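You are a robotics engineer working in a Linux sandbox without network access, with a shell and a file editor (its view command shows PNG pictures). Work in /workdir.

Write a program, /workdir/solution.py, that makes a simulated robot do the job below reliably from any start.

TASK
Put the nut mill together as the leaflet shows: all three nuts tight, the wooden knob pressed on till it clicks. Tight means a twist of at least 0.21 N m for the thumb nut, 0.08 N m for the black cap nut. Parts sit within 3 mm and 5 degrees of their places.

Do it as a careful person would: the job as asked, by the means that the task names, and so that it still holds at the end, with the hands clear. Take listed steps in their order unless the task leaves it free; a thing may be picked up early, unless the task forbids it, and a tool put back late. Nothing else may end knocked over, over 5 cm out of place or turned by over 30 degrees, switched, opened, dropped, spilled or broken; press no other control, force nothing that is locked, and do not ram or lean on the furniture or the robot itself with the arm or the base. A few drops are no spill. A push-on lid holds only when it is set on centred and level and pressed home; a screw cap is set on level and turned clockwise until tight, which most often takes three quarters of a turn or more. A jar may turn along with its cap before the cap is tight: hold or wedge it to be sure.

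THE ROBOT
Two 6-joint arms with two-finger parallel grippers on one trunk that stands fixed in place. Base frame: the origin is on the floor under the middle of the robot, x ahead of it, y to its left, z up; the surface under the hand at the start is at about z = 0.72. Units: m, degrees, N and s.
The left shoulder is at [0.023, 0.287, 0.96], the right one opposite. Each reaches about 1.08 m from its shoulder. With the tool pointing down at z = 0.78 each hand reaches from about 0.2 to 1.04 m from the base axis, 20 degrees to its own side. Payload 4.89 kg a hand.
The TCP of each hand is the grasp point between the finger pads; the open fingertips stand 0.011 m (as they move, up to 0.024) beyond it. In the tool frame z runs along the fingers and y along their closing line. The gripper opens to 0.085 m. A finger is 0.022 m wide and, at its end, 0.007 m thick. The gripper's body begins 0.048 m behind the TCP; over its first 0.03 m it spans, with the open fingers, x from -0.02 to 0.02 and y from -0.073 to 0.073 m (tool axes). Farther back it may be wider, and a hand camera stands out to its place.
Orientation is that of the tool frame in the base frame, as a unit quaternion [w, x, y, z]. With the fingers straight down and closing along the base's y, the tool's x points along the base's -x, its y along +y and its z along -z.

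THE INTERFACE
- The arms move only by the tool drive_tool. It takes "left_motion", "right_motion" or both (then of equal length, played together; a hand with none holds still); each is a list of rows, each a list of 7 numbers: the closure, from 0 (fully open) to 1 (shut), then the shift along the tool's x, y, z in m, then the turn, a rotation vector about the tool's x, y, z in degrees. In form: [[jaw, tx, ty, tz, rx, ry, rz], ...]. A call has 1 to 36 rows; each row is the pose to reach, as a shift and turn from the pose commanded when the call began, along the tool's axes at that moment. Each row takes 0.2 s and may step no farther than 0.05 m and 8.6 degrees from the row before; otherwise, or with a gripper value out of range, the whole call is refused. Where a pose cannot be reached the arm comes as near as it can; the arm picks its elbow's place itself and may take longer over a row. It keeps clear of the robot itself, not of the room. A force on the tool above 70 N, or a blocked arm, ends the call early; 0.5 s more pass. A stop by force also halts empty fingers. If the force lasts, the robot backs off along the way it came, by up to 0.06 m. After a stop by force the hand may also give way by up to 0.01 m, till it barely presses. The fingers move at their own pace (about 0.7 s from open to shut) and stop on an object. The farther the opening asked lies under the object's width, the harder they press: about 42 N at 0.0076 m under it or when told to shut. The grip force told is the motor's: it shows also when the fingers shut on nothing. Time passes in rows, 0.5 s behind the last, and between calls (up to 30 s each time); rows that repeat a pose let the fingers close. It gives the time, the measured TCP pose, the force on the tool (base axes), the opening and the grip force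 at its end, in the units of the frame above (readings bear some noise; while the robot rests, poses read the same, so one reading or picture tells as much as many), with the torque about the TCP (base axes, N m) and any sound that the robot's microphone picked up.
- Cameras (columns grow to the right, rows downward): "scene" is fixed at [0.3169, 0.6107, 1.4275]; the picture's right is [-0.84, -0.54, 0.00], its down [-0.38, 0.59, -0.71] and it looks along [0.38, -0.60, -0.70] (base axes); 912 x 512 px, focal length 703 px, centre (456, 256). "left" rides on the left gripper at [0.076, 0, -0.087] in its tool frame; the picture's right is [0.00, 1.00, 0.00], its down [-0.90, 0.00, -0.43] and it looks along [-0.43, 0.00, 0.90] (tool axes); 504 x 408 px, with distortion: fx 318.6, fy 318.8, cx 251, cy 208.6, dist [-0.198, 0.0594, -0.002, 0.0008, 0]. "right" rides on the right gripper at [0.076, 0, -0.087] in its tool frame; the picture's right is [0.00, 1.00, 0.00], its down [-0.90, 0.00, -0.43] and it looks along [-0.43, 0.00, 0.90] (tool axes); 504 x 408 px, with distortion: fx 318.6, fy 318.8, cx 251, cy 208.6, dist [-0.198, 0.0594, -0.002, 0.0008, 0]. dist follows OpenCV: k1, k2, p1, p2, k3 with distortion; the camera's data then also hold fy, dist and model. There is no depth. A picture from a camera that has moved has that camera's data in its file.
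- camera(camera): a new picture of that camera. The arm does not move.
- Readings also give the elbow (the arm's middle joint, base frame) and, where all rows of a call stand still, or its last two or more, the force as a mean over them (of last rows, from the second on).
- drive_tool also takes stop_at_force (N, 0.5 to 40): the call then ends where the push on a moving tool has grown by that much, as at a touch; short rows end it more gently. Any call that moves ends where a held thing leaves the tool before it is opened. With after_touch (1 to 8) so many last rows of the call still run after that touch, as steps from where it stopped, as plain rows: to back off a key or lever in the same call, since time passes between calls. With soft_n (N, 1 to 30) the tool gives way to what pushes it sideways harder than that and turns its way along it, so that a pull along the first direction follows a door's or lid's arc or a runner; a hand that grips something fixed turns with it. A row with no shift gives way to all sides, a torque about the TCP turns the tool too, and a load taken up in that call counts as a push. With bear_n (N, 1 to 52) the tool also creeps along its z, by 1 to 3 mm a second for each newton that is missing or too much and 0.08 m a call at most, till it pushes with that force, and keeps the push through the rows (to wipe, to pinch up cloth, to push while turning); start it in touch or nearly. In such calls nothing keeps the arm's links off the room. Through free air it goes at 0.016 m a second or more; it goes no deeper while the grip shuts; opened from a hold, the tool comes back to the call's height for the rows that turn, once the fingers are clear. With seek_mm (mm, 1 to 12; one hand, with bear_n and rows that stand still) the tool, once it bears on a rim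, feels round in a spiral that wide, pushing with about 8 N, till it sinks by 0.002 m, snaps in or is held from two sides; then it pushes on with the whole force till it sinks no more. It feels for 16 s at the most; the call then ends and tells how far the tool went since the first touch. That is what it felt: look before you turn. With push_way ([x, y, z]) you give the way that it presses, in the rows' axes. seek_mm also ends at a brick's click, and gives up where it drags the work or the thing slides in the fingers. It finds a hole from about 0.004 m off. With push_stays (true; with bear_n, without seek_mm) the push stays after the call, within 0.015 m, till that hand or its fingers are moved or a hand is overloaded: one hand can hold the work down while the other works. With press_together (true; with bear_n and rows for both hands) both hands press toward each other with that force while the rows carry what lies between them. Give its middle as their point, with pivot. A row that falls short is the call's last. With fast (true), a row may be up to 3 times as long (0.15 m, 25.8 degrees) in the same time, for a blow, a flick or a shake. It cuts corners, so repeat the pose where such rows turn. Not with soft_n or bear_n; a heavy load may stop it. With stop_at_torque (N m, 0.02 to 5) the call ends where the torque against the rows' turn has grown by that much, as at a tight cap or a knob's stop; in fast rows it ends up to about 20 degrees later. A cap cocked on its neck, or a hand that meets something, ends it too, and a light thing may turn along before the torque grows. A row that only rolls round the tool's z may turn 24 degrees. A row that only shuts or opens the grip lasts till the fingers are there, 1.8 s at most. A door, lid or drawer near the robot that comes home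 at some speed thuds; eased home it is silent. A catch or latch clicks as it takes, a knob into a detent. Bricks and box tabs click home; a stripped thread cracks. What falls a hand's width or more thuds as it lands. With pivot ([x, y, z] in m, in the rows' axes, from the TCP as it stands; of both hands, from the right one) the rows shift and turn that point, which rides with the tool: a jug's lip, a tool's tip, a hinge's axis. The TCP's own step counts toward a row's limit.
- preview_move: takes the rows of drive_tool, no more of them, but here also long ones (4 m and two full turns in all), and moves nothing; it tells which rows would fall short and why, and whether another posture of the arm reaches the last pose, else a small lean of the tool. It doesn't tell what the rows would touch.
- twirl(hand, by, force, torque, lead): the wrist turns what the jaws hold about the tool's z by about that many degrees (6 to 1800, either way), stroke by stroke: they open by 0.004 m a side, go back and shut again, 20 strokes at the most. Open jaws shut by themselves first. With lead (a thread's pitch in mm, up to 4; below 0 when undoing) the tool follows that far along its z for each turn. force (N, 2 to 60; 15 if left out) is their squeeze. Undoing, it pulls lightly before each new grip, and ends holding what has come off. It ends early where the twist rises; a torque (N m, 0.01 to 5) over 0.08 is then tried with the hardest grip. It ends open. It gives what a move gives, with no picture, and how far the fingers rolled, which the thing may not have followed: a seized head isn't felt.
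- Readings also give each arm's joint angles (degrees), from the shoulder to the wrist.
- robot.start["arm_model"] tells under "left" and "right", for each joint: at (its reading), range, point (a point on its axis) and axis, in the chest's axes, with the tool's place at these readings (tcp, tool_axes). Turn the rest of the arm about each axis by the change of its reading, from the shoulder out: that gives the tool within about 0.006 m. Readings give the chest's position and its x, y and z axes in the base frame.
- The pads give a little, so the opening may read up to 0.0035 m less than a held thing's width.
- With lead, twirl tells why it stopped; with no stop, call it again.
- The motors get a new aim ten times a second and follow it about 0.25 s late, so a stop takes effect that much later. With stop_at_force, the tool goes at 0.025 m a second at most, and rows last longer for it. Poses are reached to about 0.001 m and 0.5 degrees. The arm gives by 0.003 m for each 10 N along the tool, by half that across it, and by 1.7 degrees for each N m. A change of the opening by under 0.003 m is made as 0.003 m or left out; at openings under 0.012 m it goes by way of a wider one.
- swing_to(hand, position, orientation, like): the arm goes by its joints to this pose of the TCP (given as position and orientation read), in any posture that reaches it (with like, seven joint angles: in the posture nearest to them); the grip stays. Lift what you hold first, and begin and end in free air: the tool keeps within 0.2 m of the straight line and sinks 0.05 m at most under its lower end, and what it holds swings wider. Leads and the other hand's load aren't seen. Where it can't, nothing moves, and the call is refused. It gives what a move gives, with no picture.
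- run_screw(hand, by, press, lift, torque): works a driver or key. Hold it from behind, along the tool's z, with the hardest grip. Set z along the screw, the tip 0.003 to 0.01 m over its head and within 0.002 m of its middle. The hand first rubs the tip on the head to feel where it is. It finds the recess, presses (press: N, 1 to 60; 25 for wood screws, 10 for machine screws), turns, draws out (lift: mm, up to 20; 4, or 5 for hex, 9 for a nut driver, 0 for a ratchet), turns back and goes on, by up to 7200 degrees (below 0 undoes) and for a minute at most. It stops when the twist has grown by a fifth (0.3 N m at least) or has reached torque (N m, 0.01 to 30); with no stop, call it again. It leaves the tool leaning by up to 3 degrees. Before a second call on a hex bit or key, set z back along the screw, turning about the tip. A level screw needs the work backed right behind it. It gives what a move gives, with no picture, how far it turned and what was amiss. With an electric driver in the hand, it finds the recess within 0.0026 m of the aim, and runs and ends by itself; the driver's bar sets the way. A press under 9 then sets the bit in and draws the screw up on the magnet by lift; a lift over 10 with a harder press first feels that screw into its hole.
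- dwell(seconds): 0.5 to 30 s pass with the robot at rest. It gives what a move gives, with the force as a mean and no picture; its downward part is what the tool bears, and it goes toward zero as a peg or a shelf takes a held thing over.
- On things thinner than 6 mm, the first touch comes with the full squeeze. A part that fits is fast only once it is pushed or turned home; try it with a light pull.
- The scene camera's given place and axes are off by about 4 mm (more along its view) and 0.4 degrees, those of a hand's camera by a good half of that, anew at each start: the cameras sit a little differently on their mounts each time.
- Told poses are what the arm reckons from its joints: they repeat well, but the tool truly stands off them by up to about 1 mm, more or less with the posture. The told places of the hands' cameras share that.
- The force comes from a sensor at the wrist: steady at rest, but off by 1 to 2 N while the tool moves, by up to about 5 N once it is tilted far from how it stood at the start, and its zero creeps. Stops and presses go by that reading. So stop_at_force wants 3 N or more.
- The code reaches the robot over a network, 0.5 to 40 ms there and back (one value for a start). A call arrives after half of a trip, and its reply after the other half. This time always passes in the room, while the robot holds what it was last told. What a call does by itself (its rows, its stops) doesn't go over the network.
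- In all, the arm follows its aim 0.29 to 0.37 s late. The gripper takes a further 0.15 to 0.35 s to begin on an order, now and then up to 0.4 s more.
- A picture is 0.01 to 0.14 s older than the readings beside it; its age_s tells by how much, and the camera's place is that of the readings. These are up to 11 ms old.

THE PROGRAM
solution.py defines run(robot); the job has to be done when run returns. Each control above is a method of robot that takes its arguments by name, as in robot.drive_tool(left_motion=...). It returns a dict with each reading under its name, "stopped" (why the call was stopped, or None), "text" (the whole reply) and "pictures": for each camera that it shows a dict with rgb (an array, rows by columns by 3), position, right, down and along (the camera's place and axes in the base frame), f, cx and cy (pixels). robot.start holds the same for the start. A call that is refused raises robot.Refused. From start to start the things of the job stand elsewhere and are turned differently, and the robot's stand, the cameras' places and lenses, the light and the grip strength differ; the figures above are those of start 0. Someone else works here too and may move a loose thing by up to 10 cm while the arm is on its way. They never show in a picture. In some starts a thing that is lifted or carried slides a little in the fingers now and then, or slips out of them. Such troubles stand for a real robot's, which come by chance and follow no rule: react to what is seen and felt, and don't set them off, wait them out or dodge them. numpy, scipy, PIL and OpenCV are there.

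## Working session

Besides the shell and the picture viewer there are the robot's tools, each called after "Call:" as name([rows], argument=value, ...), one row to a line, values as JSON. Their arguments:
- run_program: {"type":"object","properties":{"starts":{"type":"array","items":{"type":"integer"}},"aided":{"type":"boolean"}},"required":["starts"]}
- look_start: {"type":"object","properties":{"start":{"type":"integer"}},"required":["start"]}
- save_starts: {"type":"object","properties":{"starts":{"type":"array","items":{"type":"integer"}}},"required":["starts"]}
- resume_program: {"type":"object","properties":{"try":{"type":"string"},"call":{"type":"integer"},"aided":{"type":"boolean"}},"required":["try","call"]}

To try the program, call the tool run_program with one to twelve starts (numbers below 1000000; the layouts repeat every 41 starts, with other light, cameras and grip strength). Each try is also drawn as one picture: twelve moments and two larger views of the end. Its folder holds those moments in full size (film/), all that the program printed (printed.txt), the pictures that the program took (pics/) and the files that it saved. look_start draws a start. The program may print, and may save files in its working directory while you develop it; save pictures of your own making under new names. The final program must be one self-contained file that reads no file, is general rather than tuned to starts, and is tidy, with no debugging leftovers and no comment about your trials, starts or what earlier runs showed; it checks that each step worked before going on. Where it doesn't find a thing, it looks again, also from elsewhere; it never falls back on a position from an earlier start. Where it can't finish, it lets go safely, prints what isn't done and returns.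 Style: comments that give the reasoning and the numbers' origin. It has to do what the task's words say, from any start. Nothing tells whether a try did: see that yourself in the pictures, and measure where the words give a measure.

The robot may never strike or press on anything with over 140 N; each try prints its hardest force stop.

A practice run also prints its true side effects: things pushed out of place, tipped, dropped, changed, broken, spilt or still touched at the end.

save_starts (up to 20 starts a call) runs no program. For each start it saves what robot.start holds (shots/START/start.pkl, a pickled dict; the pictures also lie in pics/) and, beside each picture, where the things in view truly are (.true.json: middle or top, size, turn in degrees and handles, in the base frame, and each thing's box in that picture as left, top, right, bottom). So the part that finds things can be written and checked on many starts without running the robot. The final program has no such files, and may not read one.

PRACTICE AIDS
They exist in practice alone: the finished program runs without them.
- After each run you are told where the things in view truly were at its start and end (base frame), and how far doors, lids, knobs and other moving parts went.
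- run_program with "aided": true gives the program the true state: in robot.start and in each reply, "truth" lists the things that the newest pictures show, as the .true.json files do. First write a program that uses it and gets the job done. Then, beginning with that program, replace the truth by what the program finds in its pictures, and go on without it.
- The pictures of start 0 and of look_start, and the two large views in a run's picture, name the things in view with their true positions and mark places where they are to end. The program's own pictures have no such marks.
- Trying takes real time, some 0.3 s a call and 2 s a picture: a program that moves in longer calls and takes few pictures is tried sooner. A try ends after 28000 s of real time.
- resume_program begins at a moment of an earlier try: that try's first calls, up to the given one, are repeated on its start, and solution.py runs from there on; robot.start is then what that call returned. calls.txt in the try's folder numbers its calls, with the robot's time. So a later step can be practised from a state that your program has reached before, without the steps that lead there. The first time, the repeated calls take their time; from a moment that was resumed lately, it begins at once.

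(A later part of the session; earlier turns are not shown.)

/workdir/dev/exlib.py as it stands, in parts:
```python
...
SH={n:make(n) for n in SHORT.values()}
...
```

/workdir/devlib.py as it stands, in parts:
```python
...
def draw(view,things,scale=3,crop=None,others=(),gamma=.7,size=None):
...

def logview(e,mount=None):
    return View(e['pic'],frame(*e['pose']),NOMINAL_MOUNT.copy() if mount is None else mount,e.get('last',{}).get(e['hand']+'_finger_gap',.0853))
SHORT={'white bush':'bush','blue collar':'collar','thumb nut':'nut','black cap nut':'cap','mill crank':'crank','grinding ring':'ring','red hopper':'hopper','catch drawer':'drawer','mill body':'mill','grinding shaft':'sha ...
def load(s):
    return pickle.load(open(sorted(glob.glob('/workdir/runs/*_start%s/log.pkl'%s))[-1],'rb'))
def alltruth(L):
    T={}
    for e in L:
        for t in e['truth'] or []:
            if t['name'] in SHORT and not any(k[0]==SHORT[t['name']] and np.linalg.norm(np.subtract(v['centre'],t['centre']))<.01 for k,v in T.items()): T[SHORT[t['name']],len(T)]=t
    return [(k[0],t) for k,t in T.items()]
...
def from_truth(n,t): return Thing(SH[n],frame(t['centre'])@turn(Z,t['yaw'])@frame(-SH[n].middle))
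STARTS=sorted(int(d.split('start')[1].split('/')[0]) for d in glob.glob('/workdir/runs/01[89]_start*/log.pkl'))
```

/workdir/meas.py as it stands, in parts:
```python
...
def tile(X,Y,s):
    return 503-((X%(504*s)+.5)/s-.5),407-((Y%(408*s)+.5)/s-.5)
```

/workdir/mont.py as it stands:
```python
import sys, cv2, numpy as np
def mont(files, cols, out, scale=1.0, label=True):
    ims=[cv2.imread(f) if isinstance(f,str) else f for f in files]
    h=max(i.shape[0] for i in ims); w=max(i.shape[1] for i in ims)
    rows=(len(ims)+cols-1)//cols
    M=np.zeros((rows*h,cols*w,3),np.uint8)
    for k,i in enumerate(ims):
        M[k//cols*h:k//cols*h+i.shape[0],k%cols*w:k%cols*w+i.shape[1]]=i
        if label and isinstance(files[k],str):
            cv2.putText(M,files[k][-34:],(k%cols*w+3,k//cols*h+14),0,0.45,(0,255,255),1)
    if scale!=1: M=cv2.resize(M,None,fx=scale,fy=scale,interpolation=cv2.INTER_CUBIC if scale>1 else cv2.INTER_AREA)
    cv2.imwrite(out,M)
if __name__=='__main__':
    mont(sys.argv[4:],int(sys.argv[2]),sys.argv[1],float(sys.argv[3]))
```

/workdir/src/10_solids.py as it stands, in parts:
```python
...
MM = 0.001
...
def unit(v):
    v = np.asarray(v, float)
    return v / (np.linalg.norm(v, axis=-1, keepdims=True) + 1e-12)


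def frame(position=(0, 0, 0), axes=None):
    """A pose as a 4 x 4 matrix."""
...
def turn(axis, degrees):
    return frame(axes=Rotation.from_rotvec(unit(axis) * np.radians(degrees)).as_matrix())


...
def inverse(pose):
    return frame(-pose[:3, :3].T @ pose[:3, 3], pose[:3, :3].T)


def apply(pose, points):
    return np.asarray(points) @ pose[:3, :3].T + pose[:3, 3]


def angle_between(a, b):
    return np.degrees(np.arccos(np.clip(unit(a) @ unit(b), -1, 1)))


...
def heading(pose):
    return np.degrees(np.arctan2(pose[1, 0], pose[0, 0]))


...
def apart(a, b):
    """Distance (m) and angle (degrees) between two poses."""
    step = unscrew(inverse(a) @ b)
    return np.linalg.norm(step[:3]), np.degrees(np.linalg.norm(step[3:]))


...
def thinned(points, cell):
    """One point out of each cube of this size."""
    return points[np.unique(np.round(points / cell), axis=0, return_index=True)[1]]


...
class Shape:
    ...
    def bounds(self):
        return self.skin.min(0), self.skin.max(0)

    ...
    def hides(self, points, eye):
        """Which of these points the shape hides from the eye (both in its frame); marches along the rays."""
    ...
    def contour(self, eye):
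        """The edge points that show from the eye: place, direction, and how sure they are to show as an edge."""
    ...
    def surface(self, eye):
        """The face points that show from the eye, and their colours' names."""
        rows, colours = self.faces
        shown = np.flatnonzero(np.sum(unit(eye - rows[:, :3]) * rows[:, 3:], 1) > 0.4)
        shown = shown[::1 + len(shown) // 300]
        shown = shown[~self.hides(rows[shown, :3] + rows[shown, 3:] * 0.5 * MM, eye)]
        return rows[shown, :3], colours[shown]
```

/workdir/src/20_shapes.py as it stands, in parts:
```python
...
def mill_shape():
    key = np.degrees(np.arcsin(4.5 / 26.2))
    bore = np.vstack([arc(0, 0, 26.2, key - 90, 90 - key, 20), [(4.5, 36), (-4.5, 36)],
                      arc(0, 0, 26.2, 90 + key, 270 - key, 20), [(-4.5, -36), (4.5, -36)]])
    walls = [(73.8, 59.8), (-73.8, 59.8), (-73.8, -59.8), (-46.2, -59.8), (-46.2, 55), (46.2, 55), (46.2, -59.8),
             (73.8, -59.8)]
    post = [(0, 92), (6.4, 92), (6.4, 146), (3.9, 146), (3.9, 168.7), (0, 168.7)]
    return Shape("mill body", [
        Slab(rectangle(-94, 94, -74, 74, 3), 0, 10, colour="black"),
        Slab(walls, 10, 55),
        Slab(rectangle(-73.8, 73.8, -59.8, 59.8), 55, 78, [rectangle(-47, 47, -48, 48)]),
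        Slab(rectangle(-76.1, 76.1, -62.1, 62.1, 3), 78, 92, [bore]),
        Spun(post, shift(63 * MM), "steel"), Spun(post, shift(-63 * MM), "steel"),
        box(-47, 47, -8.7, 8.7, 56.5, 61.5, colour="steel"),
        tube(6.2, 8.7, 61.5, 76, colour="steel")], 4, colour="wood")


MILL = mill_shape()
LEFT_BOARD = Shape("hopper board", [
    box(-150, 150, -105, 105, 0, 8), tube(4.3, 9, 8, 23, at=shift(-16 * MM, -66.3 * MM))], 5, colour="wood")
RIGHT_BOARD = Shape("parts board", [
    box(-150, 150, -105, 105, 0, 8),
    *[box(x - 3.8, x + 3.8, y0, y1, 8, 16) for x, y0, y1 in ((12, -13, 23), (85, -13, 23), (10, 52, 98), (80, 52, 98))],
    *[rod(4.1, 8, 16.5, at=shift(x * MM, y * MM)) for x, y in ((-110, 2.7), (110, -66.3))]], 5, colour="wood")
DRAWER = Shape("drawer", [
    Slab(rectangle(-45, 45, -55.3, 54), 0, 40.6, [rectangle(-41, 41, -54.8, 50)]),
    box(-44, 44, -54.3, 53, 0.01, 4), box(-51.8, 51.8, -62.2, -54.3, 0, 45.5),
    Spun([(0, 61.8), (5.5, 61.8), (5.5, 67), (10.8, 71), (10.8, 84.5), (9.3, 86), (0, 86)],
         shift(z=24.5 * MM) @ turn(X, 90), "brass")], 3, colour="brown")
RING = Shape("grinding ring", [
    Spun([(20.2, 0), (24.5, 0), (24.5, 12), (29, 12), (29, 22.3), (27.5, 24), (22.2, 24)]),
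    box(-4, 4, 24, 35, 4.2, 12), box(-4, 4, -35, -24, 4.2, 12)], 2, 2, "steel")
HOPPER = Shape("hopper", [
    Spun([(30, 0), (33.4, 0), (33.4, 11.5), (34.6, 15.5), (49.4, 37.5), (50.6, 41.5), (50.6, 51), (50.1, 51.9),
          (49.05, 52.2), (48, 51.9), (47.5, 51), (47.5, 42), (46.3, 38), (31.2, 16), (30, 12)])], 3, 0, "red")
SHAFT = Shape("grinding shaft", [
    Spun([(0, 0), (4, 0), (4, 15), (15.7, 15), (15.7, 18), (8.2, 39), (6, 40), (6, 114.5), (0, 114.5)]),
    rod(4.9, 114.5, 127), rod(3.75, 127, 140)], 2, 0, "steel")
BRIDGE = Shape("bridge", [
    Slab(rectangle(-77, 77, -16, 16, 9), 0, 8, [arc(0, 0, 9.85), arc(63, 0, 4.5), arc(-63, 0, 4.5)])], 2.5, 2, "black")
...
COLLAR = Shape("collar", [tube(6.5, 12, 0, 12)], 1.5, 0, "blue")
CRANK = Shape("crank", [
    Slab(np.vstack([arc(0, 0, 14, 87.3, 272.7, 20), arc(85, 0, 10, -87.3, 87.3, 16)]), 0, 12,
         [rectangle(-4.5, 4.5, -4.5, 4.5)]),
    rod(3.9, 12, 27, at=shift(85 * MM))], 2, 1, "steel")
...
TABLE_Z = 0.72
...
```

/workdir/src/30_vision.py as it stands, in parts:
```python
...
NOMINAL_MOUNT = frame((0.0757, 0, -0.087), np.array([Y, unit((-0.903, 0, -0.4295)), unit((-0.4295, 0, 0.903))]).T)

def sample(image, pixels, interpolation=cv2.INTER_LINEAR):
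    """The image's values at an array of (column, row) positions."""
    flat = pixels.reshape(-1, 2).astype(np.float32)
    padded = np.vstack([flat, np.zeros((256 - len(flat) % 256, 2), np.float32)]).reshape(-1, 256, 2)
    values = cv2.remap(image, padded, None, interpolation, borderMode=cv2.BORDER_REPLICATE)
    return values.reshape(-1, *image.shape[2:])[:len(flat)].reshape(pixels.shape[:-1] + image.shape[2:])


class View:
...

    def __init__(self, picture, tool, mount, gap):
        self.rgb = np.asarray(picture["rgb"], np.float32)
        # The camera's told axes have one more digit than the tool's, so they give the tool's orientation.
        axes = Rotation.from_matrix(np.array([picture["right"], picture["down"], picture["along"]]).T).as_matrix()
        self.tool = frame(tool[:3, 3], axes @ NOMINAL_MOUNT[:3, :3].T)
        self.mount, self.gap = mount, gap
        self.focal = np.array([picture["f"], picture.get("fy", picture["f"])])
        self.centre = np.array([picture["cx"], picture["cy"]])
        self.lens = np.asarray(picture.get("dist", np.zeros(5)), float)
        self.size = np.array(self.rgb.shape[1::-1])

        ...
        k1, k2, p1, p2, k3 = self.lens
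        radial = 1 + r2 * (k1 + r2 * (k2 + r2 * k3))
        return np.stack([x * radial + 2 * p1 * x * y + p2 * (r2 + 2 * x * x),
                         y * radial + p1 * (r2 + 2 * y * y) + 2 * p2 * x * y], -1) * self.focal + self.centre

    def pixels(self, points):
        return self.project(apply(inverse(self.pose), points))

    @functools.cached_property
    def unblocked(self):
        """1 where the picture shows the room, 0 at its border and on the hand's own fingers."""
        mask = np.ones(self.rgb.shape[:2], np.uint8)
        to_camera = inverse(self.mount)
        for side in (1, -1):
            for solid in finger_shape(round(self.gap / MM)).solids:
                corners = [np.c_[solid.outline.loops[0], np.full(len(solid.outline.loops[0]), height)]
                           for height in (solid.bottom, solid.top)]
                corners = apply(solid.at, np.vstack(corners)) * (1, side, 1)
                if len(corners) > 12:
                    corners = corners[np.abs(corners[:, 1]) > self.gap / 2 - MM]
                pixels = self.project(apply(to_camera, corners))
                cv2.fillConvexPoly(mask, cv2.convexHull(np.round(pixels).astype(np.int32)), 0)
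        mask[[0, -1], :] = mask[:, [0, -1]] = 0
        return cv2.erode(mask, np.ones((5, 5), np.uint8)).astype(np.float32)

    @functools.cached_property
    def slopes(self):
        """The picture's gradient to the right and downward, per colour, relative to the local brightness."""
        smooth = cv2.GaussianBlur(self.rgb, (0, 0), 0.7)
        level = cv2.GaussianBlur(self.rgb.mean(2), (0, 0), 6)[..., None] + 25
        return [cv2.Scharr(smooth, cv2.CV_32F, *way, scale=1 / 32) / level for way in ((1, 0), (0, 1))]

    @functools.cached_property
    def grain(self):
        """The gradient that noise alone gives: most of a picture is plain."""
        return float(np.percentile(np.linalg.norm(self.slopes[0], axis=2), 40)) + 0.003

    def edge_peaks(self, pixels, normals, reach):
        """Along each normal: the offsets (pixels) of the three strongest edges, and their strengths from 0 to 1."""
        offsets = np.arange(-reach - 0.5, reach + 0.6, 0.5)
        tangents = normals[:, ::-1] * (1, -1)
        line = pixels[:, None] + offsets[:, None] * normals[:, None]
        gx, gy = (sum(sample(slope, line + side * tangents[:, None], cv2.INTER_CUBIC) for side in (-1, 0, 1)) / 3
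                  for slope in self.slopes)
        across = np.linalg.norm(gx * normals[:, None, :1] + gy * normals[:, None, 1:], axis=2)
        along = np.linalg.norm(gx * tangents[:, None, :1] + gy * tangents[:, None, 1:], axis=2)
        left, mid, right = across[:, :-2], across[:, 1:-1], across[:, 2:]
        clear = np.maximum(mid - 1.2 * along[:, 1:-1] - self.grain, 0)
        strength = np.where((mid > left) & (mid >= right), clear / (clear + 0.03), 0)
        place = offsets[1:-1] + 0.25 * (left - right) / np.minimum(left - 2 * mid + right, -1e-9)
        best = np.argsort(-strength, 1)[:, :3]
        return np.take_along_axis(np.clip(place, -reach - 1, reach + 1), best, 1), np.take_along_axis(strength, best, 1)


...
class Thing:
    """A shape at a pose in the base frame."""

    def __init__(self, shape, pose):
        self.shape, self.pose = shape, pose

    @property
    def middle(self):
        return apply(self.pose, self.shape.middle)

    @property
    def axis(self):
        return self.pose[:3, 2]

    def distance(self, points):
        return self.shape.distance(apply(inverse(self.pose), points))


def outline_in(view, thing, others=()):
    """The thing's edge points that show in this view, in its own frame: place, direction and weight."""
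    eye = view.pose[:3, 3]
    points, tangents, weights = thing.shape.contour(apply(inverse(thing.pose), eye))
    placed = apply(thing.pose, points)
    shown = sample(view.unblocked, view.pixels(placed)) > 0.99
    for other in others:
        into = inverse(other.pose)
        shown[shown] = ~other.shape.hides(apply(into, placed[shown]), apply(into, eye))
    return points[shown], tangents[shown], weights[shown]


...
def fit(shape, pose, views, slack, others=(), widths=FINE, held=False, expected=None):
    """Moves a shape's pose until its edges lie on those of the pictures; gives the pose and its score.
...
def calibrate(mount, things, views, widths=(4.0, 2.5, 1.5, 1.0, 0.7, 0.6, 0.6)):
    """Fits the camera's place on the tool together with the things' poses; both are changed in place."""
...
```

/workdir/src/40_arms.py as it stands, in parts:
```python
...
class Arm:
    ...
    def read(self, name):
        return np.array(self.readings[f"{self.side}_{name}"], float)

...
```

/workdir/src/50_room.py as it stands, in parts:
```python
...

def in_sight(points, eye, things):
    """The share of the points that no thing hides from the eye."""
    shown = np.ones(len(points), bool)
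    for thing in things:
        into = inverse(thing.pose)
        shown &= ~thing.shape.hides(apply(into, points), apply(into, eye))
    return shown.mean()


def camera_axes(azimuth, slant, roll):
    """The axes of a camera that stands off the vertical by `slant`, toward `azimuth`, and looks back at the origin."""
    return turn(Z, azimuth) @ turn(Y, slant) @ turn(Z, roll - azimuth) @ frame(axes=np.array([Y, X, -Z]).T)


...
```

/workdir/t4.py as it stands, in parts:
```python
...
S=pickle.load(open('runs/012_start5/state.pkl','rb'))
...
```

```bash
cd /workdir && python - <<'E'
s=open('src/20_shapes.py').read()
s=s.replace('''colour="steel")], 4, colour="wood")''','''colour="steel")], 4, colour="beech")''').replace('colour="wood"','colour="pine"')
open('src/20_shapes.py','w').write(s)

s=open('src/30_vision.py').read()
s=s.replace('''

def sample(''','''
# Mean and spread of each material's colour: log brightness, log red/green, log green/blue.
COLOURS = {
    "pine": (4.89, 0.15, 0.33, 0.22, 0.03, 0.05), "beech": (4.50, 0.25, 0.47, 0.42, 0.05, 0.08),
    "black": (4.03, 0.00, 0.00, 0.22, 0.04, 0.07), "white": (5.21, 0.01, 0.06, 0.22, 0.03, 0.04),
    "blue": (4.50, -0.32, -0.41, 0.30, 0.12, 0.10), "brass": (4.30, 0.24, 0.91, 0.40, 0.07, 0.19),
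    "brown": (4.12, 0.37, 0.33, 0.32, 0.07, 0.11), "red": (4.04, 1.04, 0.25, 0.30, 0.23, 0.12),
    "steel": (4.70, 0.01, 0.04, 0.50, 0.05, 0.08), "table": (3.70, 0.26, 0.18, 0.30, 0.09, 0.09)}
# Shade darkens every material and deepens its hue, so the three numbers vary together.
SHADING = np.array([[1, -0.55, -0.5], [-0.55, 1, 0.7], [-0.5, 0.7, 1]])
PINE_RGB = np.array([150, 127, 89])  # the boards' colour under the light that these numbers stand for


def sample(''',1)
s=s.replace('''    def __init__(self, picture, tool, mount, gap):
        self.rgb = np.asarray(picture["rgb"], np.float32)
''','''    def __init__(self, picture, tool, mount, gain, gap):
        self.rgb = np.asarray(picture["rgb"], np.uint8)
''')
s=s.replace("self.mount, self.gap = mount, gap","self.mount, self.gain, self.gap = mount, gain, gap")
s=s.replace('''        smooth = cv2.GaussianBlur(self.rgb, (0, 0), 0.7)
''','''        smooth = cv2.GaussianBlur(self.rgb.astype(np.float32), (0, 0), 0.7)
''').replace("cv2.GaussianBlur(self.rgb.mean(2), (0, 0), 6)","cv2.GaussianBlur(smooth.mean(2), (0, 0), 6)")
s=s.replace('''    def edge_peaks(self''','''    @functools.cached_property
    def edge_maps(self):
        """For eight directions of the normal: how clear an edge runs through or right beside each pixel (0 to 255)."""
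        gx, gy = self.slopes
        xx, xy, yy = (np.einsum("ijk,ijk->ij", a, b) for a, b in ((gx, gx), (gx, gy), (gy, gy)))
        angles = (np.arange(8) * np.pi / 8).astype(np.float32)
        across = [np.sqrt(np.abs(xx * c * c + 2 * xy * c * s + yy * s * s)) for c, s in zip(np.cos(angles), np.sin(angles))]
        clear = (np.maximum(across[k] - 1.2 * across[k - 4] - self.grain, 0) for k in range(8))
        return np.array([cv2.blur((255 * c / (c + 0.05)).astype(np.uint8), (3, 3)) for c in clear])

    @functools.cached_property
    def materials(self):
        """For each material: how likely each pixel shows it (0 to 255). Glints give the colours long tails."""
        logs = np.log(cv2.blur(self.rgb, (2, 2)) * self.gain.astype(np.float32) + 8)
        features = logs @ np.array([[1 / 3, 1, 0], [1 / 3, -1, 1], [1 / 3, 0, -1]], np.float32)
        whiten, odds = np.linalg.cholesky(np.linalg.inv(SHADING)).astype(np.float32), {}
        for name, numbers in COLOURS.items():
            mean, spread = np.array(numbers, np.float32).reshape(2, 3)
            off = (features - mean) @ (whiten / spread[:, None])
            odds[name] = (1 + np.einsum("ijk,ijk->ij", off, off) / 5) ** -4 / spread.prod()
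        total = sum(odds.values())
        # Black and white are steel's own darkest and brightest looks.
        odds["steel"] = odds["steel"] + odds["black"] + odds["white"]
        return {name: (255 * value / total).astype(np.uint8) for name, value in odds.items()}

    def edge_peaks(self''')
open('src/30_vision.py','w').write(s)
s=open('devlib.py').read()
s=s.replace("def logview(e,mount=None):","def logview(e,mount=None,gain=None):").replace("else mount,e.get","else mount,np.ones(3) if gain is None else gain,e.get")
open('devlib.py','w').write(s)
E
cat > src/35_search.py <<'E'


# ---------------------------------------------------------------- searching pictures for a shape

VOXEL = 4 * MM

# How far a thing's own z may lean as it rests (degrees): on an edge of a board, on its side or on its head.
RESTING_LEANS = {
    MILL: (0,), LEFT_BOARD: (0,), RIGHT_BOARD: (0,), DRAWER: (0, 5), BRIDGE: (0, 7), CRANK: (0, 10, 20, 32),
    RING: (0, 10, 20, 180), HOPPER: (0, 7, 14, 112, 180), SHAFT: (0, 84, 90, 96, 102), COLLAR: range(0, 91, 18)}


@functools.cache
def stances(shape):
    """The orientations in which a shape may rest, so close that its ends move by 6 mm from one to the next."""
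    step = np.degrees(6 * MM / shape.radius)

    def circle(span, spacing):
        return np.linspace(0, span, max(1, round(span / spacing)), endpoint=False)

    return np.array([turn(Z, toward) @ turn(Y, lean) @ turn(Z, spin - toward)
                     for lean in RESTING_LEANS.get(shape, range(0, 181, 18))
                     for toward in circle(360 * abs(np.sin(np.radians(lean))), max(step, 10 * bool(shape.folds)))
                     / max(abs(np.sin(np.radians(lean))), 1e-6)
                     for spin in (circle(360 / shape.folds, step) if shape.folds else (toward,))])


@functools.cache
def stencils(shape):
    """For each stance, in voxels from the foot of the shape's middle: points in the shape, and points round it."""
    faces, colours = shape.faces
    faces = faces[colours == shape.colour]
    inner = thinned(faces[:, :3] - 1.5 * MM * faces[:, 3:], shape.radius / 5)
    outer = faces[:, :3] + 7 * MM * faces[:, 3:]
    bare = shape.distance(outer) > 6 * MM
    outer, normals, result = outer[bare], faces[bare, 3:], []
    for stance in stances(shape):
        middle = apply(stance, shape.middle)
        foot = np.r_[middle[:2], np.min(shape.skin @ stance[2, :3])]
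        inside, beside = apply(stance, inner) - foot, apply(stance, outer[abs(normals @ stance[2, :3]) < 0.5]) - foot
        inside, beside = (points[(points[:, 2] > 0) & (points[:, 2] < 0.095)] for points in (inside, beside))
        result.append([np.floor(points[np.linspace(0, len(points) - 1, count).astype(int)] / VOXEL
                                + (0.5, 0.5, 0)).astype(np.int8) for points, count in ((inside, 48), (beside, 32))]
                      + [middle[2] - foot[2]])
    return [np.array(column) for column in zip(*result)]


def template(shape, eye):
    """A few dozen edge points as they show from about the eye's direction (in the shape's frame)."""
    x, y, z = unit(eye - shape.middle)
    slant, toward = np.degrees((np.arccos(z), np.arctan2(y, x)))
    key = round(slant / 8), round(toward / 20) if shape.folds else 0
    if key not in shape.templates:
        columns = shape.contour(shape.middle + apply(turn(Z, 20 * key[1]) @ turn(Y, 8 * key[0]), 0.3 * Z))
        shape.templates[key] = [column[::1 + len(column) // 100].astype(np.float32) for column in columns]
    points, tangents, weights = shape.templates[key]
    spin = np.eye(3) if shape.folds else turn(Z, toward)[:3, :3]
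    return points @ spin.T, tangents @ spin.T, weights


NUDGES = np.array(list(itertools.product((-4, -2, 0, 2, 4), (-4, -2, 0, 2, 4), (-2, 0, 2)))) * MM


def best_nudge(shape, pose, views):
    """The pose, shifted by the few mm that lay most of its outline on edges, and how much of it that is."""
    total = np.zeros(len(NUDGES))
    for view in views:
        points, tangents, weights = template(shape, apply(inverse(pose), view.pose[:3, 3]))
        middle = apply(pose, shape.middle)
        pixels, ahead = view.pixels(apply(pose, np.array([points, points + MM * tangents])))
        bins = np.round(np.arctan2(*((pixels - ahead) * (1, -1)).T) * -8 / np.pi).astype(int) % 8
        moves = view.pixels(middle + NUDGES) - view.pixels(middle)
        spots = np.clip(np.round(pixels + moves[:, None]).astype(int), 0, view.size - 1)
        weights = weights * sample(view.unblocked, pixels)
        total += view.edge_maps[bins, spots[..., 1], spots[..., 0]] @ weights / (weights.sum() + 5)
    return frame(NUDGES[np.argmax(total)]) @ pose, total.max()


def colour_match(thing, views, others=()):
    """The share of the thing's visible surface that has the colour it should have."""
    likely = [np.zeros(1)]
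    for view in views:
        eye = view.pose[:3, 3]
        points, colours = thing.shape.surface(apply(inverse(thing.pose), eye))
        points = apply(thing.pose, points[colours == thing.shape.colour])
        pixels = view.pixels(points)
        shown = (sample(view.unblocked, pixels) > 0.99) & in_sight(points, eye, others)
        likely.append(sample(view.materials[thing.shape.colour], pixels[shown]) / 255)
    return float(np.mean(np.concatenate(likely)))


class Search:
    """The space over a patch of table, as a set of pictures shows it.

    A point inside a thing has its colour in every picture. That proposes places; the edges decide among them."""

    def __init__(self, views, low, high, known):
        self.views, self.known = views, list(known)
        self.margin = 48  # voxels round the patch: room for the largest stencil
        self.corner = np.r_[low, TABLE_Z + VOXEL / 2] - (self.margin * VOXEL, self.margin * VOXEL, 0)
        self.cells = np.ceil(np.subtract(high, low) / VOXEL).astype(int)
        grid = np.meshgrid(*(np.arange(count + 2 * self.margin) for count in self.cells), 0, indexing="ij")
        self.floor = self.corner + np.stack(grid, -1)[:, :, 0] * VOXEL
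        tall = [thing for thing in known if thing.shape is MILL]
        coarse = self.floor[::2, ::2] + 15 * MM * Z
        self.open = [cv2.resize(in_sight(coarse.reshape(-1, 3), view.pose[:3, 3], tall).reshape(coarse.shape[:2])
                                .astype(np.float32), self.floor.shape[1::-1]) for view in views]
        self.layer = functools.cache(self.layer)

    def layer(self, level):
        """For each material, the mean over the pictures of how likely it is at each voxel of one height."""
        points = self.floor + level * VOXEL * Z
        sums, count = dict.fromkeys(COLOURS, 0.0), 0.5
        for view, unhidden in zip(self.views, self.open):
            pixels = view.pixels(points).astype(np.float32)
            seen = unhidden * cv2.remap(view.unblocked, pixels, None, cv2.INTER_NEAREST)
            count = count + seen
            for name in sums:
                sums[name] = sums[name] + seen * cv2.remap(view.materials[name], pixels, None, cv2.INTER_LINEAR)
        return {name: (value / count).astype(np.uint8) for name, value in sums.items()}

    def proposals(self, shape):
        """Lists of likely poses: a list for each place, the likeliest place first."""
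        inside, beside, heights = stencils(shape)
        lifts = 1 if shape in (MILL, LEFT_BOARD, RIGHT_BOARD) else 5  # a part may rest on a board and its fixtures
        levels = max(inside[..., 2].max(), beside[..., 2].max()) + lifts
        volume = np.stack([self.layer(level)[shape.colour] for level in range(levels)], -1).astype(np.int16)
        for thing in self.known:
            if thing.shape.colour in (shape.colour, "black", "white", "steel"):
                near = np.argwhere(np.linalg.norm(self.floor[..., :2] - thing.middle[:2], axis=2) < thing.shape.radius + VOXEL)
                spots = np.c_[np.repeat(near, levels, 0), np.tile(np.arange(levels), len(near))]
                volume[tuple(spots[thing.distance(self.corner + spots * VOXEL) < 4 * MM].T)] = 0
        volume = np.ascontiguousarray(volume.transpose(2, 0, 1))

        def scores(index, x0, y0, width, depth):
            total = np.zeros((lifts, width, depth), np.int16)
            for points, add in ((inside[index], np.add), (beside[index], np.subtract)):
                for x, y, z in (points + np.array((x0 + self.margin, y0 + self.margin, 0))).tolist():
                    add(total, volume[z:z + lifts, x:x + width, y:y + depth], out=total)
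            return total

        some = np.random.default_rng(0).permutation(len(inside))[:max(400, len(inside) // 3)]
        best = functools.reduce(np.maximum, (scores(index, 0, 0, *self.cells).max(0) for index in some))
        while best.max() > 0:
            peak = np.array(np.unravel_index(np.argmax(best), best.shape))
            reach = max(2, round(0.15 * shape.radius / VOXEL))
            x0, y0 = np.clip(peak - reach, 0, self.cells - 2 * reach - 1)
            local = np.array([scores(index, x0, y0, 2 * reach + 1, 2 * reach + 1) for index in range(len(inside))])
            poses = []
            for index in np.argsort(-local.max((1, 2, 3)))[:70 if shape.radius < 0.05 else 25]:
                lift, x, y = np.unravel_index(np.argmax(local[index]), local.shape[1:])
                middle = self.floor[x0 + x + self.margin, y0 + y + self.margin] + ((lift - 0.5) * VOXEL + heights[index]) * Z
                poses.append(frame(middle) @ stances(shape)[index] @ frame(-shape.middle))
            yield poses
            cv2.circle(best, peak[::-1].tolist(), round(min(shape.radius, 0.025) / VOXEL), 0, -1)

    def find(self, shape, places=5):
        """The best fitting thing of this shape, with its score."""
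        found = Thing(shape, np.eye(4))
        for poses in itertools.islice(self.proposals(shape), places):
            thing = settle(shape, poses, self.views, self.known)
            if thing.score > found.score:
                found = thing
            if found.score > SURE:
                break
        return found


SURE, DOUBTFUL = 0.4, 0.25


def settle(shape, poses, views, others):
    """The best fit to the pictures that any of these rough poses leads to."""
    others = [thing for thing in others if thing.shape.bounds[1][2] > 0.03]
    ranked, starts = sorted((best_nudge(shape, pose, views) for pose in poses), key=lambda pair: -pair[1]), []
    for pose, _ in ranked:
        if len(starts) < 3 and all(angle_between(pose[:3, 2], start[:3, 2]) > 30 or shape.folds and apart(pose, start)[1] > 30
                                   for start in starts):
            starts.append(pose)
    fits = [fit(shape, start, views, (5, 5, 5, 15, 15, 15), others, (4.0, 2.5, 1.5, 0.9, 0.6, 0.6)) for start in starts]
    pose, edges = max(fits, key=lambda pair: pair[1])
    thing = Thing(shape, pose)
    thing.edges, thing.hue = edges, colour_match(thing, views, others)
    thing.score = edges * min(1.0, 0.3 + 1.5 * thing.hue)
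    return thing
E
python - <<'E'
s=open('/workdir/src/30_vision.py').read()
s=s.replace('''    """A shape at a pose in the base frame."""

    def __init__(self, shape, pose):
        self.shape, self.pose = shape, pose
''','''    """A shape at a pose in the base frame, with the score of the fit that put it there."""

    def __init__(self, shape, pose, score=0.0):
        self.shape, self.pose, self.score = shape, pose, score
''')
s=s.replace('''def outline_in(view, thing, others=()):''','''def in_sight(points, eye, things):
    """Which of the points no thing hides from the eye."""
    shown = np.ones(len(points), bool)
    for thing in things:
        into = inverse(thing.pose)
        shown[shown] = ~thing.shape.hides(apply(into, points[shown]), apply(into, eye))
    return shown


def outline_in(view, thing, others=()):''')
s=s.replace('''    for other in others:
        into = inverse(other.pose)
        shown[shown] = ~other.shape.hides(apply(into, placed[shown]), apply(into, eye))
    return points''','''    shown[shown] = in_sight(placed[shown], eye, others)
    return points''')
s=s.replace('''    flat = pixels.reshape(-1, 2).astype(np.float32)''','''    flat = pixels.reshape(-1, 2).astype(np.float32)''')
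open('/workdir/src/30_vision.py','w').write(s)
s=open('/workdir/src/50_room.py').read()
a=s.index('def in_sight'); b=s.index('def camera_axes')
open('/workdir/src/50_room.py','w').write(s[:a]+s[b:])
E
cat > t11.py <<'E'
from devlib import *
import time
def err(th,T,k):
    t=min((t for n,t in T if n==k),key=lambda t:np.linalg.norm(th.middle-t['centre']))
    tilt=angle_between(th.axis,Z)
    return '%-7s d=%s tilt %3.0f/%3.0f yaw %4.0f/%4.0f e%.2f h%.2f s%.2f'%(k,(th.middle-t['centre'])*1000,tilt,t['tilt'],heading(th.pose),t['yaw'],th.edges,th.hue,th.score)
if __name__=='__main__':
  for s in STARTS:
    L=load(s); T=alltruth(L); v=logview([e for e in L if e['name']=='wide'][0])
    t0=time.time(); S=Search([v],(.55,-.3),(1.0,.15),[]); m=S.find(MILL); print(s,err(m,T,'mill'),'%.1fs'%(time.time()-t0))
E
time python t11.py
```

```text
41 mill    d=[-0.71  0.65 -0.9 ] tilt   0/  0 yaw  -91/ -91 e0.73 h0.46 s0.72 3.1s
42 mill    d=[ 2.72  0.07 -4.94] tilt   0/  0 yaw  -90/ -90 e0.66 h0.74 s0.66 1.0s
43 mill    d=[-1.99 -4.6   4.21] tilt   0/  0 yaw  -94/ -94 e0.67 h0.47 s0.67 1.2s
44 mill    d=[-0.45 -0.27 -3.4 ] tilt   0/  0 yaw  -90/ -90 e0.65 h0.48 s0.65 1.0s
45 mill    d=[ 0.81 -3.53 -2.94] tilt   0/  0 yaw   88/ -92 e0.59 h0.89 s0.59 1.6s
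46 mill    d=[-0.48  1.61 -0.5 ] tilt   0/  0 yaw   89/ -91 e0.69 h0.81 s0.69 1.3s
47 mill    d=[-2.53  0.58 -1.72] tilt   0/  0 yaw -170/  10 e0.65 h0.86 s0.65 1.5s
48 mill    d=[-3.69 -0.68  3.71] tilt   0/  0 yaw   -5/  -5 e0.75 h0.94 s0.75 1.4s
49 mill    d=[ 0.29 -0.86  0.49] tilt   0/  0 yaw   91/ -89 e0.69 h0.87 s0.69 0.8s
50 mill    d=[-1.17  1.74  0.44] tilt   1/  0 yaw  -89/ -90 e0.61 h0.61 s0.61 0.9s
51 mill    d=[-0.2   0.69 -5.58] tilt   0/  0 yaw   86/ -94 e0.71 h0.83 s0.71 1.1s
52 mill    d=[-1.    0.79 -1.51] tilt   0/  0 yaw -180/   0 e0.69 h0.80 s0.69 1.5s
53 mill    d=[ 2.02 -4.28  2.51] tilt   0/  0 yaw  -85/ -85 e0.66 h0.92 s0.66 1.0s
54 mill    d=[-0.31 -2.41 -2.09] tilt   0/  0 yaw   90/ -90 e0.68 h0.85 s0.68 1.1s
55 mill    d=[-1.4  -0.78 -0.82] tilt   1/  0 yaw   95/ -85 e0.59 h0.87 s0.59 1.1s
63 mill    d=[-0.46  1.08 -0.18] tilt   0/  0 yaw  179/  -2 e0.65 h0.70 s0.65 1.1s
real	0m21.555s
user	0m20.893s
sys	0m0.848s
```

```bash
cd /workdir && cat > t12.py <<'E'
from t11 import *
def side(s,hand,L,T,m):
    n=hand[0]+'board'; t0=time.time()
    mount=NOMINAL_MOUNT.copy(); gain=np.ones(3); E=[e for e in L if e['name']=='survey' and e['hand']==hand]; vs=[logview(e,mount,gain) for e in E]
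    sg=1 if hand=='left' else -1; c=m.middle[:2]+(0,.28*sg)
    b=Search(vs,c-.12,c+.12,[m]).find(SH[n]); calibrate(mount,[b,m],vs); print(s,err(b,T,n),'%.1fs'%(time.time()-t0))
    P=apply(b.pose,np.random.uniform((-.13,-.09,.008),(.13,.09,.008),(200,3)))
    gain[:]=PINE_RGB/np.median(np.vstack([sample(v.rgb,v.pixels(P))[sample(v.unblocked,v.pixels(P))>.99] for v in vs]),0)
    vs=[logview(e,mount,gain) for e in E]
    S=Search(vs,b.middle[:2]-(.19,.22),b.middle[:2]+(.2,.22),[m,b]); out={n:b.pose,'mill':m.pose,'mount':mount,'gain':gain}
    for k in ('hopper','drawer','ring','shaft') if hand=='left' else ('bridge','crank','bush','collar','nut','nut2','cap','knob'):
        t0=time.time(); th=S.find(SH[k.rstrip('2')]); S.known.append(th); out[k]=th.pose; line=err(th,T,k.rstrip('2'))
        t=min((t for n,t in T if n==k.rstrip('2')),key=lambda t:np.linalg.norm(th.middle-t['centre']))
        tilt=angle_between(th.axis,Z); tilt=min(tilt,180-tilt) if k in('collar',) else tilt
        bad=np.linalg.norm(th.middle-t['centre'])>.003 or abs(tilt-t['tilt'])>6 or th.score<.42
        if bad or len(sys.argv)>1: print('  ','BAD' if bad else '   ',line,'%.1fs'%(time.time()-t0))
    return out
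if __name__=='__main__':
  for s in map(int,sys.argv[1:]) if sys.argv[1:] else STARTS:
    L=load(s); T=alltruth(L); v=logview([e for e in L if e['name']=='wide'][0])
    m=from_truth('mill',dict(T)['mill'])
    pickle.dump({h:side(s,h,L,T,m) for h in('right','left')},open('v/found%d.pkl'%s,'wb'))
E
time python t12.py 50 44
```

```text
50 rboard  d=[-0.49  1.08 -0.87] tilt   0/  0 yaw  -81/ -81 e0.36 h0.76 s0.36 11.3s
       bridge  d=[ 0.13  1.22 -0.96] tilt   1/  0 yaw   99/ -81 e0.66 h0.85 s0.66 1.9s
       crank   d=[-0.29  0.84  0.22] tilt  18/ 17 yaw -180/-180 e0.62 h0.98 s0.62 4.2s
       bush    d=[-0.1   1.15 -0.42] tilt   3/  0 yaw   74/  36 e0.68 h0.78 s0.68 1.1s
       collar  d=[-0.36  1.23 -1.24] tilt  34/ 35 yaw  -58/  84 e0.65 h0.95 s0.65 0.8s
       nut     d=[-0.3   1.57 -0.77] tilt   1/  0 yaw   -0/  60 e0.59 h0.90 s0.59 1.2s
   BAD nut     d=[-0.88  2.16 11.76] tilt  15/  0 yaw  135/  60 e0.41 h0.73 s0.41 1.7s
   BAD cap     d=[ 1.02  4.09 -5.5 ] tilt 134/  0 yaw -129/-104 e0.43 h0.64 s0.43 1.0s
       knob    d=[-0.99  1.26 -0.41] tilt  84/ 85 yaw -165/ -10 e0.59 h0.87 s0.59 0.9s
50 lboard  d=[-0.9   0.12 -0.5 ] tilt   0/  0 yaw  -90/ -90 e0.39 h0.54 s0.39 9.3s
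       hopper  d=[-0.14  0.7   0.38] tilt  10/ 10 yaw   57/ 178 e0.65 h0.96 s0.65 3.7s
       drawer  d=[-0.41  0.02 -0.66] tilt   1/  0 yaw  -81/ -82 e0.67 h0.83 s0.67 2.2s
       ring    d=[-0.6   0.11 -0.31] tilt   1/  0 yaw   22/   0 e0.58 h0.72 s0.58 2.7s
   BAD shaft   d=[-2.8  -1.15 -1.05] tilt 101/101 yaw  -17/ -84 e0.35 h0.88 s0.35 3.6s
44 rboard  d=[ 0.09  0.39 -0.68] tilt   0/  0 yaw  -86/ -86 e0.49 h0.72 s0.49 4.8s
       bridge  d=[ 0.22  0.11 -0.47] tilt   0/  0 yaw   94/ -86 e0.77 h0.89 s0.77 2.2s
       crank   d=[-0.1  -0.55 -0.14] tilt  22/ 23 yaw  -73/ -73 e0.68 h0.96 s0.68 3.1s
   BAD bush    d=[-0.67  2.74  1.3 ] tilt  73/ 90 yaw  107/   7 e0.53 h0.61 s0.53 1.0s
       collar  d=[ 0.59 -0.26 -0.2 ] tilt   2/  0 yaw   97/   5 e0.79 h0.90 s0.79 3.6s
       nut     d=[0.43 0.23 0.35] tilt   4/  0 yaw  -74/ 110 e0.65 h0.92 s0.65 1.1s
   BAD nut     d=[ 0.51  0.34 -0.58] tilt   9/  0 yaw -149/-134 e0.64 h0.87 s0.64 1.1s
       cap     d=[0.41 0.85 1.01] tilt   1/  0 yaw   55/ 172 e0.61 h0.72 s0.61 1.0s
       knob    d=[-1.43  1.42  0.14] tilt  59/ 59 yaw -140/  51 e0.47 h0.79 s0.47 0.9s
44 lboard  d=[-0.22  0.15 -0.48] tilt   0/  0 yaw  -90/ -90 e0.57 h0.60 s0.57 5.0s
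       hopper  d=[0.01 0.32 0.35] tilt   0/  0 yaw   -1/  76 e0.60 h0.97 s0.60 3.7s
       drawer  d=[-0.03 -0.12 -0.48] tilt   0/  0 yaw   93/  93 e0.70 h0.73 s0.70 1.5s
       ring    d=[-0.28 -0.05 -0.21] tilt   0/  0 yaw  157/ 142 e0.57 h0.84 s0.57 2.3s
   BAD shaft   d=[3.95 0.03 0.14] tilt  93/ 91 yaw -165/-179 e0.39 h0.71 s0.39 6.8s
real	1m25.476s
user	1m26.689s
sys	0m1.867s
```

```bash
cd /workdir && python - <<'E'
s=open('src/35_search.py').read()
s=s.replace('''            thing = settle(shape, poses, self.views, self.known)
            if thing.score > found.score:
                found = thing
            if found.score > SURE:
                break
        return found
''','''            thing = settle(shape, poses, self.views, self.known)
            taken = any(np.linalg.norm(other.middle - thing.middle) < 20 * MM for other in self.known if other.shape is shape)
            if thing.score > found.score and not taken:
                found = thing
            if found.score > (DOUBTFUL if shape.radius > 0.06 else SURE):
                break
        return found
''')
open('src/35_search.py','w').write(s)
E
export OMP_NUM_THREADS=1; (python - <<'E' > v/o1.txt
import sys; sys.argv=['x']
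import t12; from t12 import *
for s in STARTS[::2]:
    L=load(s); T=alltruth(L); m=from_truth('mill',dict(T)['mill']); pickle.dump({h:side(s,h,L,T,m) for h in('right','left')},open('v/found%d.pkl'%s,'wb'))
E
) & python - <<'E' > v/o2.txt
import sys; sys.argv=['x']
import t12; from t12 import *
for s in STARTS[1::2]:
    L=load(s); T=alltruth(L); m=from_truth('mill',dict(T)['mill']); pickle.dump({h:side(s,h,L,T,m) for h in('right','left')},open('v/found%d.pkl'%s,'wb'))
E
wait; cat v/o1.txt v/o2.txt | cut -c1-110 | sed 's/board.*yaw/board/'
```

```text
41 rboard  -85/ -85 e0.47 h0.72 s0.47 5.6s
41 lboard  -93/ -93 e0.38 h0.66 s0.38 3.4s
   BAD shaft   d=[ 1.77  0.14 -0.99] tilt  92/ 91 yaw  175/ 101 e0.37 h0.87 s0.37 1.3s
43 rboard  -91/ -91 e0.38 h0.68 s0.38 5.1s
   BAD bush    d=[ 0.4  -1.07  1.64] tilt  28/  0 yaw   68/-144 e0.46 h0.74 s0.46 0.8s
   BAD nut     d=[-0.8  -3.78  0.91] tilt 132/ 42 yaw  -75/ 123 e0.43 h0.84 s0.43 0.8s
   BAD cap     d=[-0.85 -0.51 -6.92] tilt 176/  0 yaw  -67/  72 e0.58 h0.71 s0.58 1.0s
43 lboard  -94/ -94 e0.31 h0.64 s0.31 4.3s
   BAD ring    d=[-3.87 -2.43 -1.03] tilt 173/ 13 yaw  154/-173 e0.29 h0.73 s0.29 9.6s
   BAD shaft   d=[ 2.96 -0.04 -1.26] tilt  98/ 98 yaw -150/ 101 e0.45 h0.85 s0.45 0.9s
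45 rboard  -88/ -87 e0.28 h0.62 s0.28 4.6s
   BAD nut     d=[-0.38  0.28  0.88] tilt   6/  0 yaw   -5/-143 e0.59 h0.95 s0.59 0.7s
   BAD nut     d=[-1.49  0.26 -1.26] tilt  40/ 38 yaw   -6/ 134 e0.34 h0.70 s0.34 3.9s
   BAD cap     d=[0.39 0.63 0.5 ] tilt  13/  0 yaw  -78/  29 e0.54 h0.53 s0.54 2.4s
45 lboard  -96/ -96 e0.48 h0.59 s0.48 4.9s
   BAD ring    d=[-2.44  4.52  5.81] tilt  23/  0 yaw    1/  43 e0.30 h0.78 s0.30 7.6s
   BAD shaft   d=[-0.3   3.59  2.48] tilt  85/ 91 yaw  136/-133 e0.23 h0.71 s0.23 4.5s
47 rboard  -80/ -80 e0.36 h0.62 s0.36 5.9s
   BAD collar  d=[0.01 0.68 0.29] tilt  65/  0 yaw -150/  37 e0.39 h0.77 s0.39 3.6s
   BAD nut     d=[-0.63  1.03  0.99] tilt   7/  0 yaw  -74/-133 e0.57 h0.93 s0.57 1.2s
47 lboard  -85/ -85 e0.33 h0.60 s0.33 5.0s
   BAD shaft   d=[ 2.89  0.77 -2.33] tilt  93/ 91 yaw -129/  70 e0.36 h0.73 s0.36 1.1s
49 rboard  -88/ -88 e0.53 h0.71 s0.53 4.9s
   BAD crank   d=[0.48 0.36 2.02] tilt   7/  0 yaw  -90/ -90 e0.62 h0.99 s0.62 3.1s
   BAD cap     d=[ 1.16  2.14 -4.65] tilt 161/ 20 yaw -102/-115 e0.38 h0.72 s0.38 4.7s
49 lboard  -82/ -82 e0.54 h0.46 s0.53 3.6s
   BAD shaft   d=[3.33 0.13 0.02] tilt  96/ 96 yaw -173/  96 e0.45 h0.79 s0.45 0.7s
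51 rboard  -89/ -89 e0.39 h0.65 s0.39 4.6s
   BAD collar  d=[ 0.13 -1.25 -0.23] tilt  60/  0 yaw   82/  95 e0.46 h0.87 s0.46 0.6s
   BAD nut     d=[ 0.41 -0.31 -0.68] tilt  11/  0 yaw -153/  55 e0.58 h0.91 s0.58 0.8s
   BAD cap     d=[ 1.5  -1.33 -4.52] tilt 149/  0 yaw  165/  58 e0.47 h0.56 s0.47 1.0s
51 lboard  -90/ -90 e0.40 h0.63 s0.40 4.0s
   BAD shaft   d=[ 2.09  0.18 -2.1 ] tilt  95/ 96 yaw  162/  96 e0.35 h0.85 s0.35 0.8s
53 rboard  -90/ -90 e0.32 h0.62 s0.32 4.0s
   BAD crank   d=[-0.34  0.52  4.54] tilt  18/  0 yaw   16/  16 e0.47 h0.95 s0.47 2.8s
53 lboard  -98/ -98 e0.42 h0.57 s0.42 5.2s
   BAD shaft   d=[ 0.66 -2.85 -2.65] tilt  98/ 96 yaw   71/   6 e0.44 h0.91 s0.44 1.1s
55 rboard  -90/ -90 e0.33 h0.63 s0.33 4.8s
   BAD bush    d=[ 1.51 -0.44  2.99] tilt  75/ 57 yaw -129/ -30 e0.24 h0.63 s0.24 3.9s
   BAD nut     d=[-0.01  2.05 -2.38] tilt  25/  0 yaw -112/ -89 e0.41 h0.91 s0.41 1.0s
   BAD nut     d=[ 1.12 -2.75 -1.7 ] tilt  53/ 46 yaw  103/ -28 e0.28 h0.68 s0.28 3.8s
   BAD cap     d=[ 1.06 -1.05 -5.02] tilt 158/ 21 yaw  141/ -61 e0.41 h0.69 s0.41 1.1s
   BAD knob    d=[-2.57 -1.91 -1.14] tilt  91/ 85 yaw  -39/-144 e0.40 h0.79 s0.40 1.0s
55 lboard  -90/ -90 e0.60 h0.57 s0.60 4.2s
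   BAD shaft   d=[-0.5  -0.61 -1.07] tilt  89/ 91 yaw  132/ -70 e0.41 h0.80 s0.41 1.2s
42 rboard  -93/ -93 e0.40 h0.68 s0.40 5.5s
   BAD nut     d=[ 0.16  0.18 -0.32] tilt   7/  0 yaw    8/ 149 e0.66 h0.91 s0.66 1.0s
   BAD nut     d=[0.48 0.32 0.15] tilt   6/  0 yaw   -2/ -77 e0.61 h0.56 s0.61 1.0s
   BAD cap     d=[ 1.31 -0.19 -1.01] tilt  45/  0 yaw   -1/-107 e0.48 h0.45 s0.47 6.1s
42 lboard  -85/ -85 e0.47 h0.55 s0.47 5.3s
   BAD drawer  d=[27.79  2.19 -3.34] tilt   3/  0 yaw   95/ -85 e0.34 h0.43 s0.32 3.1s
   BAD shaft   d=[ 2.7  -2.56  1.95] tilt  88/ 91 yaw   20/  29 e0.34 h0.86 s0.34 1.3s
44 rboard  -86/ -86 e0.49 h0.72 s0.49 4.5s
   BAD bush    d=[-0.67  2.74  1.3 ] tilt  73/ 90 yaw  107/   7 e0.53 h0.61 s0.53 0.9s
   BAD nut     d=[ 0.51  0.34 -0.58] tilt   9/  0 yaw -149/-134 e0.64 h0.86 s0.64 1.0s
44 lboard  -90/ -90 e0.57 h0.60 s0.57 3.8s
   BAD shaft   d=[3.95 0.03 0.14] tilt  93/ 91 yaw -165/-179 e0.39 h0.69 s0.39 0.7s
46 rboard  -92/ -93 e0.45 h0.47 s0.45 4.5s
   BAD knob    d=[-3.5   0.72  2.29] tilt 108/ 83 yaw  -17/  80 e0.43 h0.82 s0.43 1.5s
46 lboard  -86/ -87 e0.35 h0.62 s0.35 4.4s
   BAD shaft   d=[  76.36 -193.4   -66.24] tilt  93/  0 yaw   30/ -87 e0.22 h0.87 s0.22 5.5s
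48 rboard  -90/ -90 e0.37 h0.54 s0.37 5.9s
   BAD cap     d=[ 2.14 -0.93 -1.01] tilt  67/  0 yaw  -46/-101 e0.35 h0.70 s0.35 7.3s
48 lboard  -90/ -90 e0.52 h0.54 s0.52 5.0s
   BAD ring    d=[-0.83 -0.01  5.25] tilt 173/ 15 yaw  160/ 164 e0.35 h0.82 s0.35 9.1s
   BAD shaft   d=[ 0.58 -2.06  0.29] tilt  98/ 96 yaw   82/ 169 e0.32 h0.89 s0.32 0.9s
50 rboard  -81/ -81 e0.36 h0.76 s0.36 5.5s
   BAD nut     d=[-0.87 -0.16 -5.21] tilt  20/ 43 yaw   72/ 107 e0.33 h0.66 s0.33 4.2s
   BAD cap     d=[ 1.14  4.13 -5.62] tilt 133/  0 yaw -117/-104 e0.44 h0.64 s0.44 0.9s
50 lboard  -90/ -90 e0.39 h0.54 s0.39 4.3s
   BAD shaft   d=[-2.8  -1.15 -1.05] tilt 101/101 yaw  -17/ -84 e0.35 h0.88 s0.35 0.9s
52 rboard  -90/ -90 e0.54 h0.67 s0.54 4.0s
   BAD collar  d=[-0.16 -0.41  0.33] tilt  47/  0 yaw  -76/-133 e0.43 h0.77 s0.43 1.1s
   BAD nut     d=[-0.42  0.9   0.58] tilt   6/  0 yaw   -5/ -77 e0.62 h0.92 s0.62 0.9s
   BAD cap     d=[ 2.6   0.18 -3.32] tilt 123/  0 yaw  158/ -48 e0.55 h0.63 s0.55 0.8s
   BAD knob    d=[-0.38  0.58  1.07] tilt  73/ 84 yaw  -66/  -8 e0.40 h0.85 s0.40 4.0s
52 lboard  -87/ -87 e0.39 h0.51 s0.39 4.1s
   BAD shaft   d=[ 0.26 -3.21 -0.67] tilt  98/ 98 yaw  100/   1 e0.44 h0.87 s0.44 1.1s
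54 rboard  -83/ -83 e0.38 h0.71 s0.38 4.1s
   BAD nut     d=[ 0.27 -0.57 -5.23] tilt  15/ 39 yaw  143/  18 e0.46 h0.80 s0.46 0.8s
   BAD cap     d=[ 1.8  -0.93 -6.03] tilt 166/ 23 yaw -179/  72 e0.46 h0.64 s0.46 0.8s
54 lboard  -88/ -88 e0.67 h0.53 s0.67 4.4s
   BAD shaft   d=[ 3.04  0.03 -1.24] tilt  96/ 96 yaw  165/ 102 e0.40 h0.73 s0.40 1.4s
63 rboard -100/-100 e0.58 h0.74 s0.58 4.8s
   BAD bush    d=[-0.67 -0.41 -5.87] tilt   9/180 yaw  149/ -28 e0.66 h0.82 s0.66 1.0s
63 lboard  -94/ -94 e0.58 h0.60 s0.58 4.4s
   BAD shaft   d=[-1.92 -2.9   6.43] tilt  99/ 96 yaw   89/ 109 e0.29 h0.62 s0.29 1.5s
```

```bash
cd /workdir && cat > t13.py <<'E'
from devlib import *
ims=[]; k=sys.argv[1]; full=[a for a,b in SHORT.items() if b==k][0]
for s in map(int,sys.argv[2:]):
    L=load(s); F=pickle.load(open('v/found%d.pkl'%s,'rb')); F=[f for f in F.values() if k in f][0]
    for e in L:
        if e['name']==full:
            v=logview(e,F['mount'],F['gain']); th=Thing(SH[k],F[k]); th.pose,sc=fit(th.shape,th.pose,[v],(2,2,2,2,2,2)); t=[t for t in e['truth'] if t['name']==full][0]
            print(s,sc,(th.middle-t['centre'])*1000,t['size'])
            im=draw(v,[th],4,crop=th.shape.radius*2.1/np.linalg.norm(v.pose[:3,3]-th.middle)*318,size=800); ims.append(im)
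mont(ims,2,'v/a.png')
E
python t13.py shaft 49 44 54 52
```

```text
49 0.43171248080019387 [ 2.77 -0.28 -2.07] [0.033, 0.032, 0.14]
44 0.3524816664967191 [3.77 2.88 0.02] [0.033, 0.032, 0.14]
54 0.38453617533808104 [ 2.    0.07 -2.34] [0.033, 0.032, 0.14]
52 0.491086998327795 [-0.58 -2.46 -3.68] [0.033, 0.032, 0.14]
```

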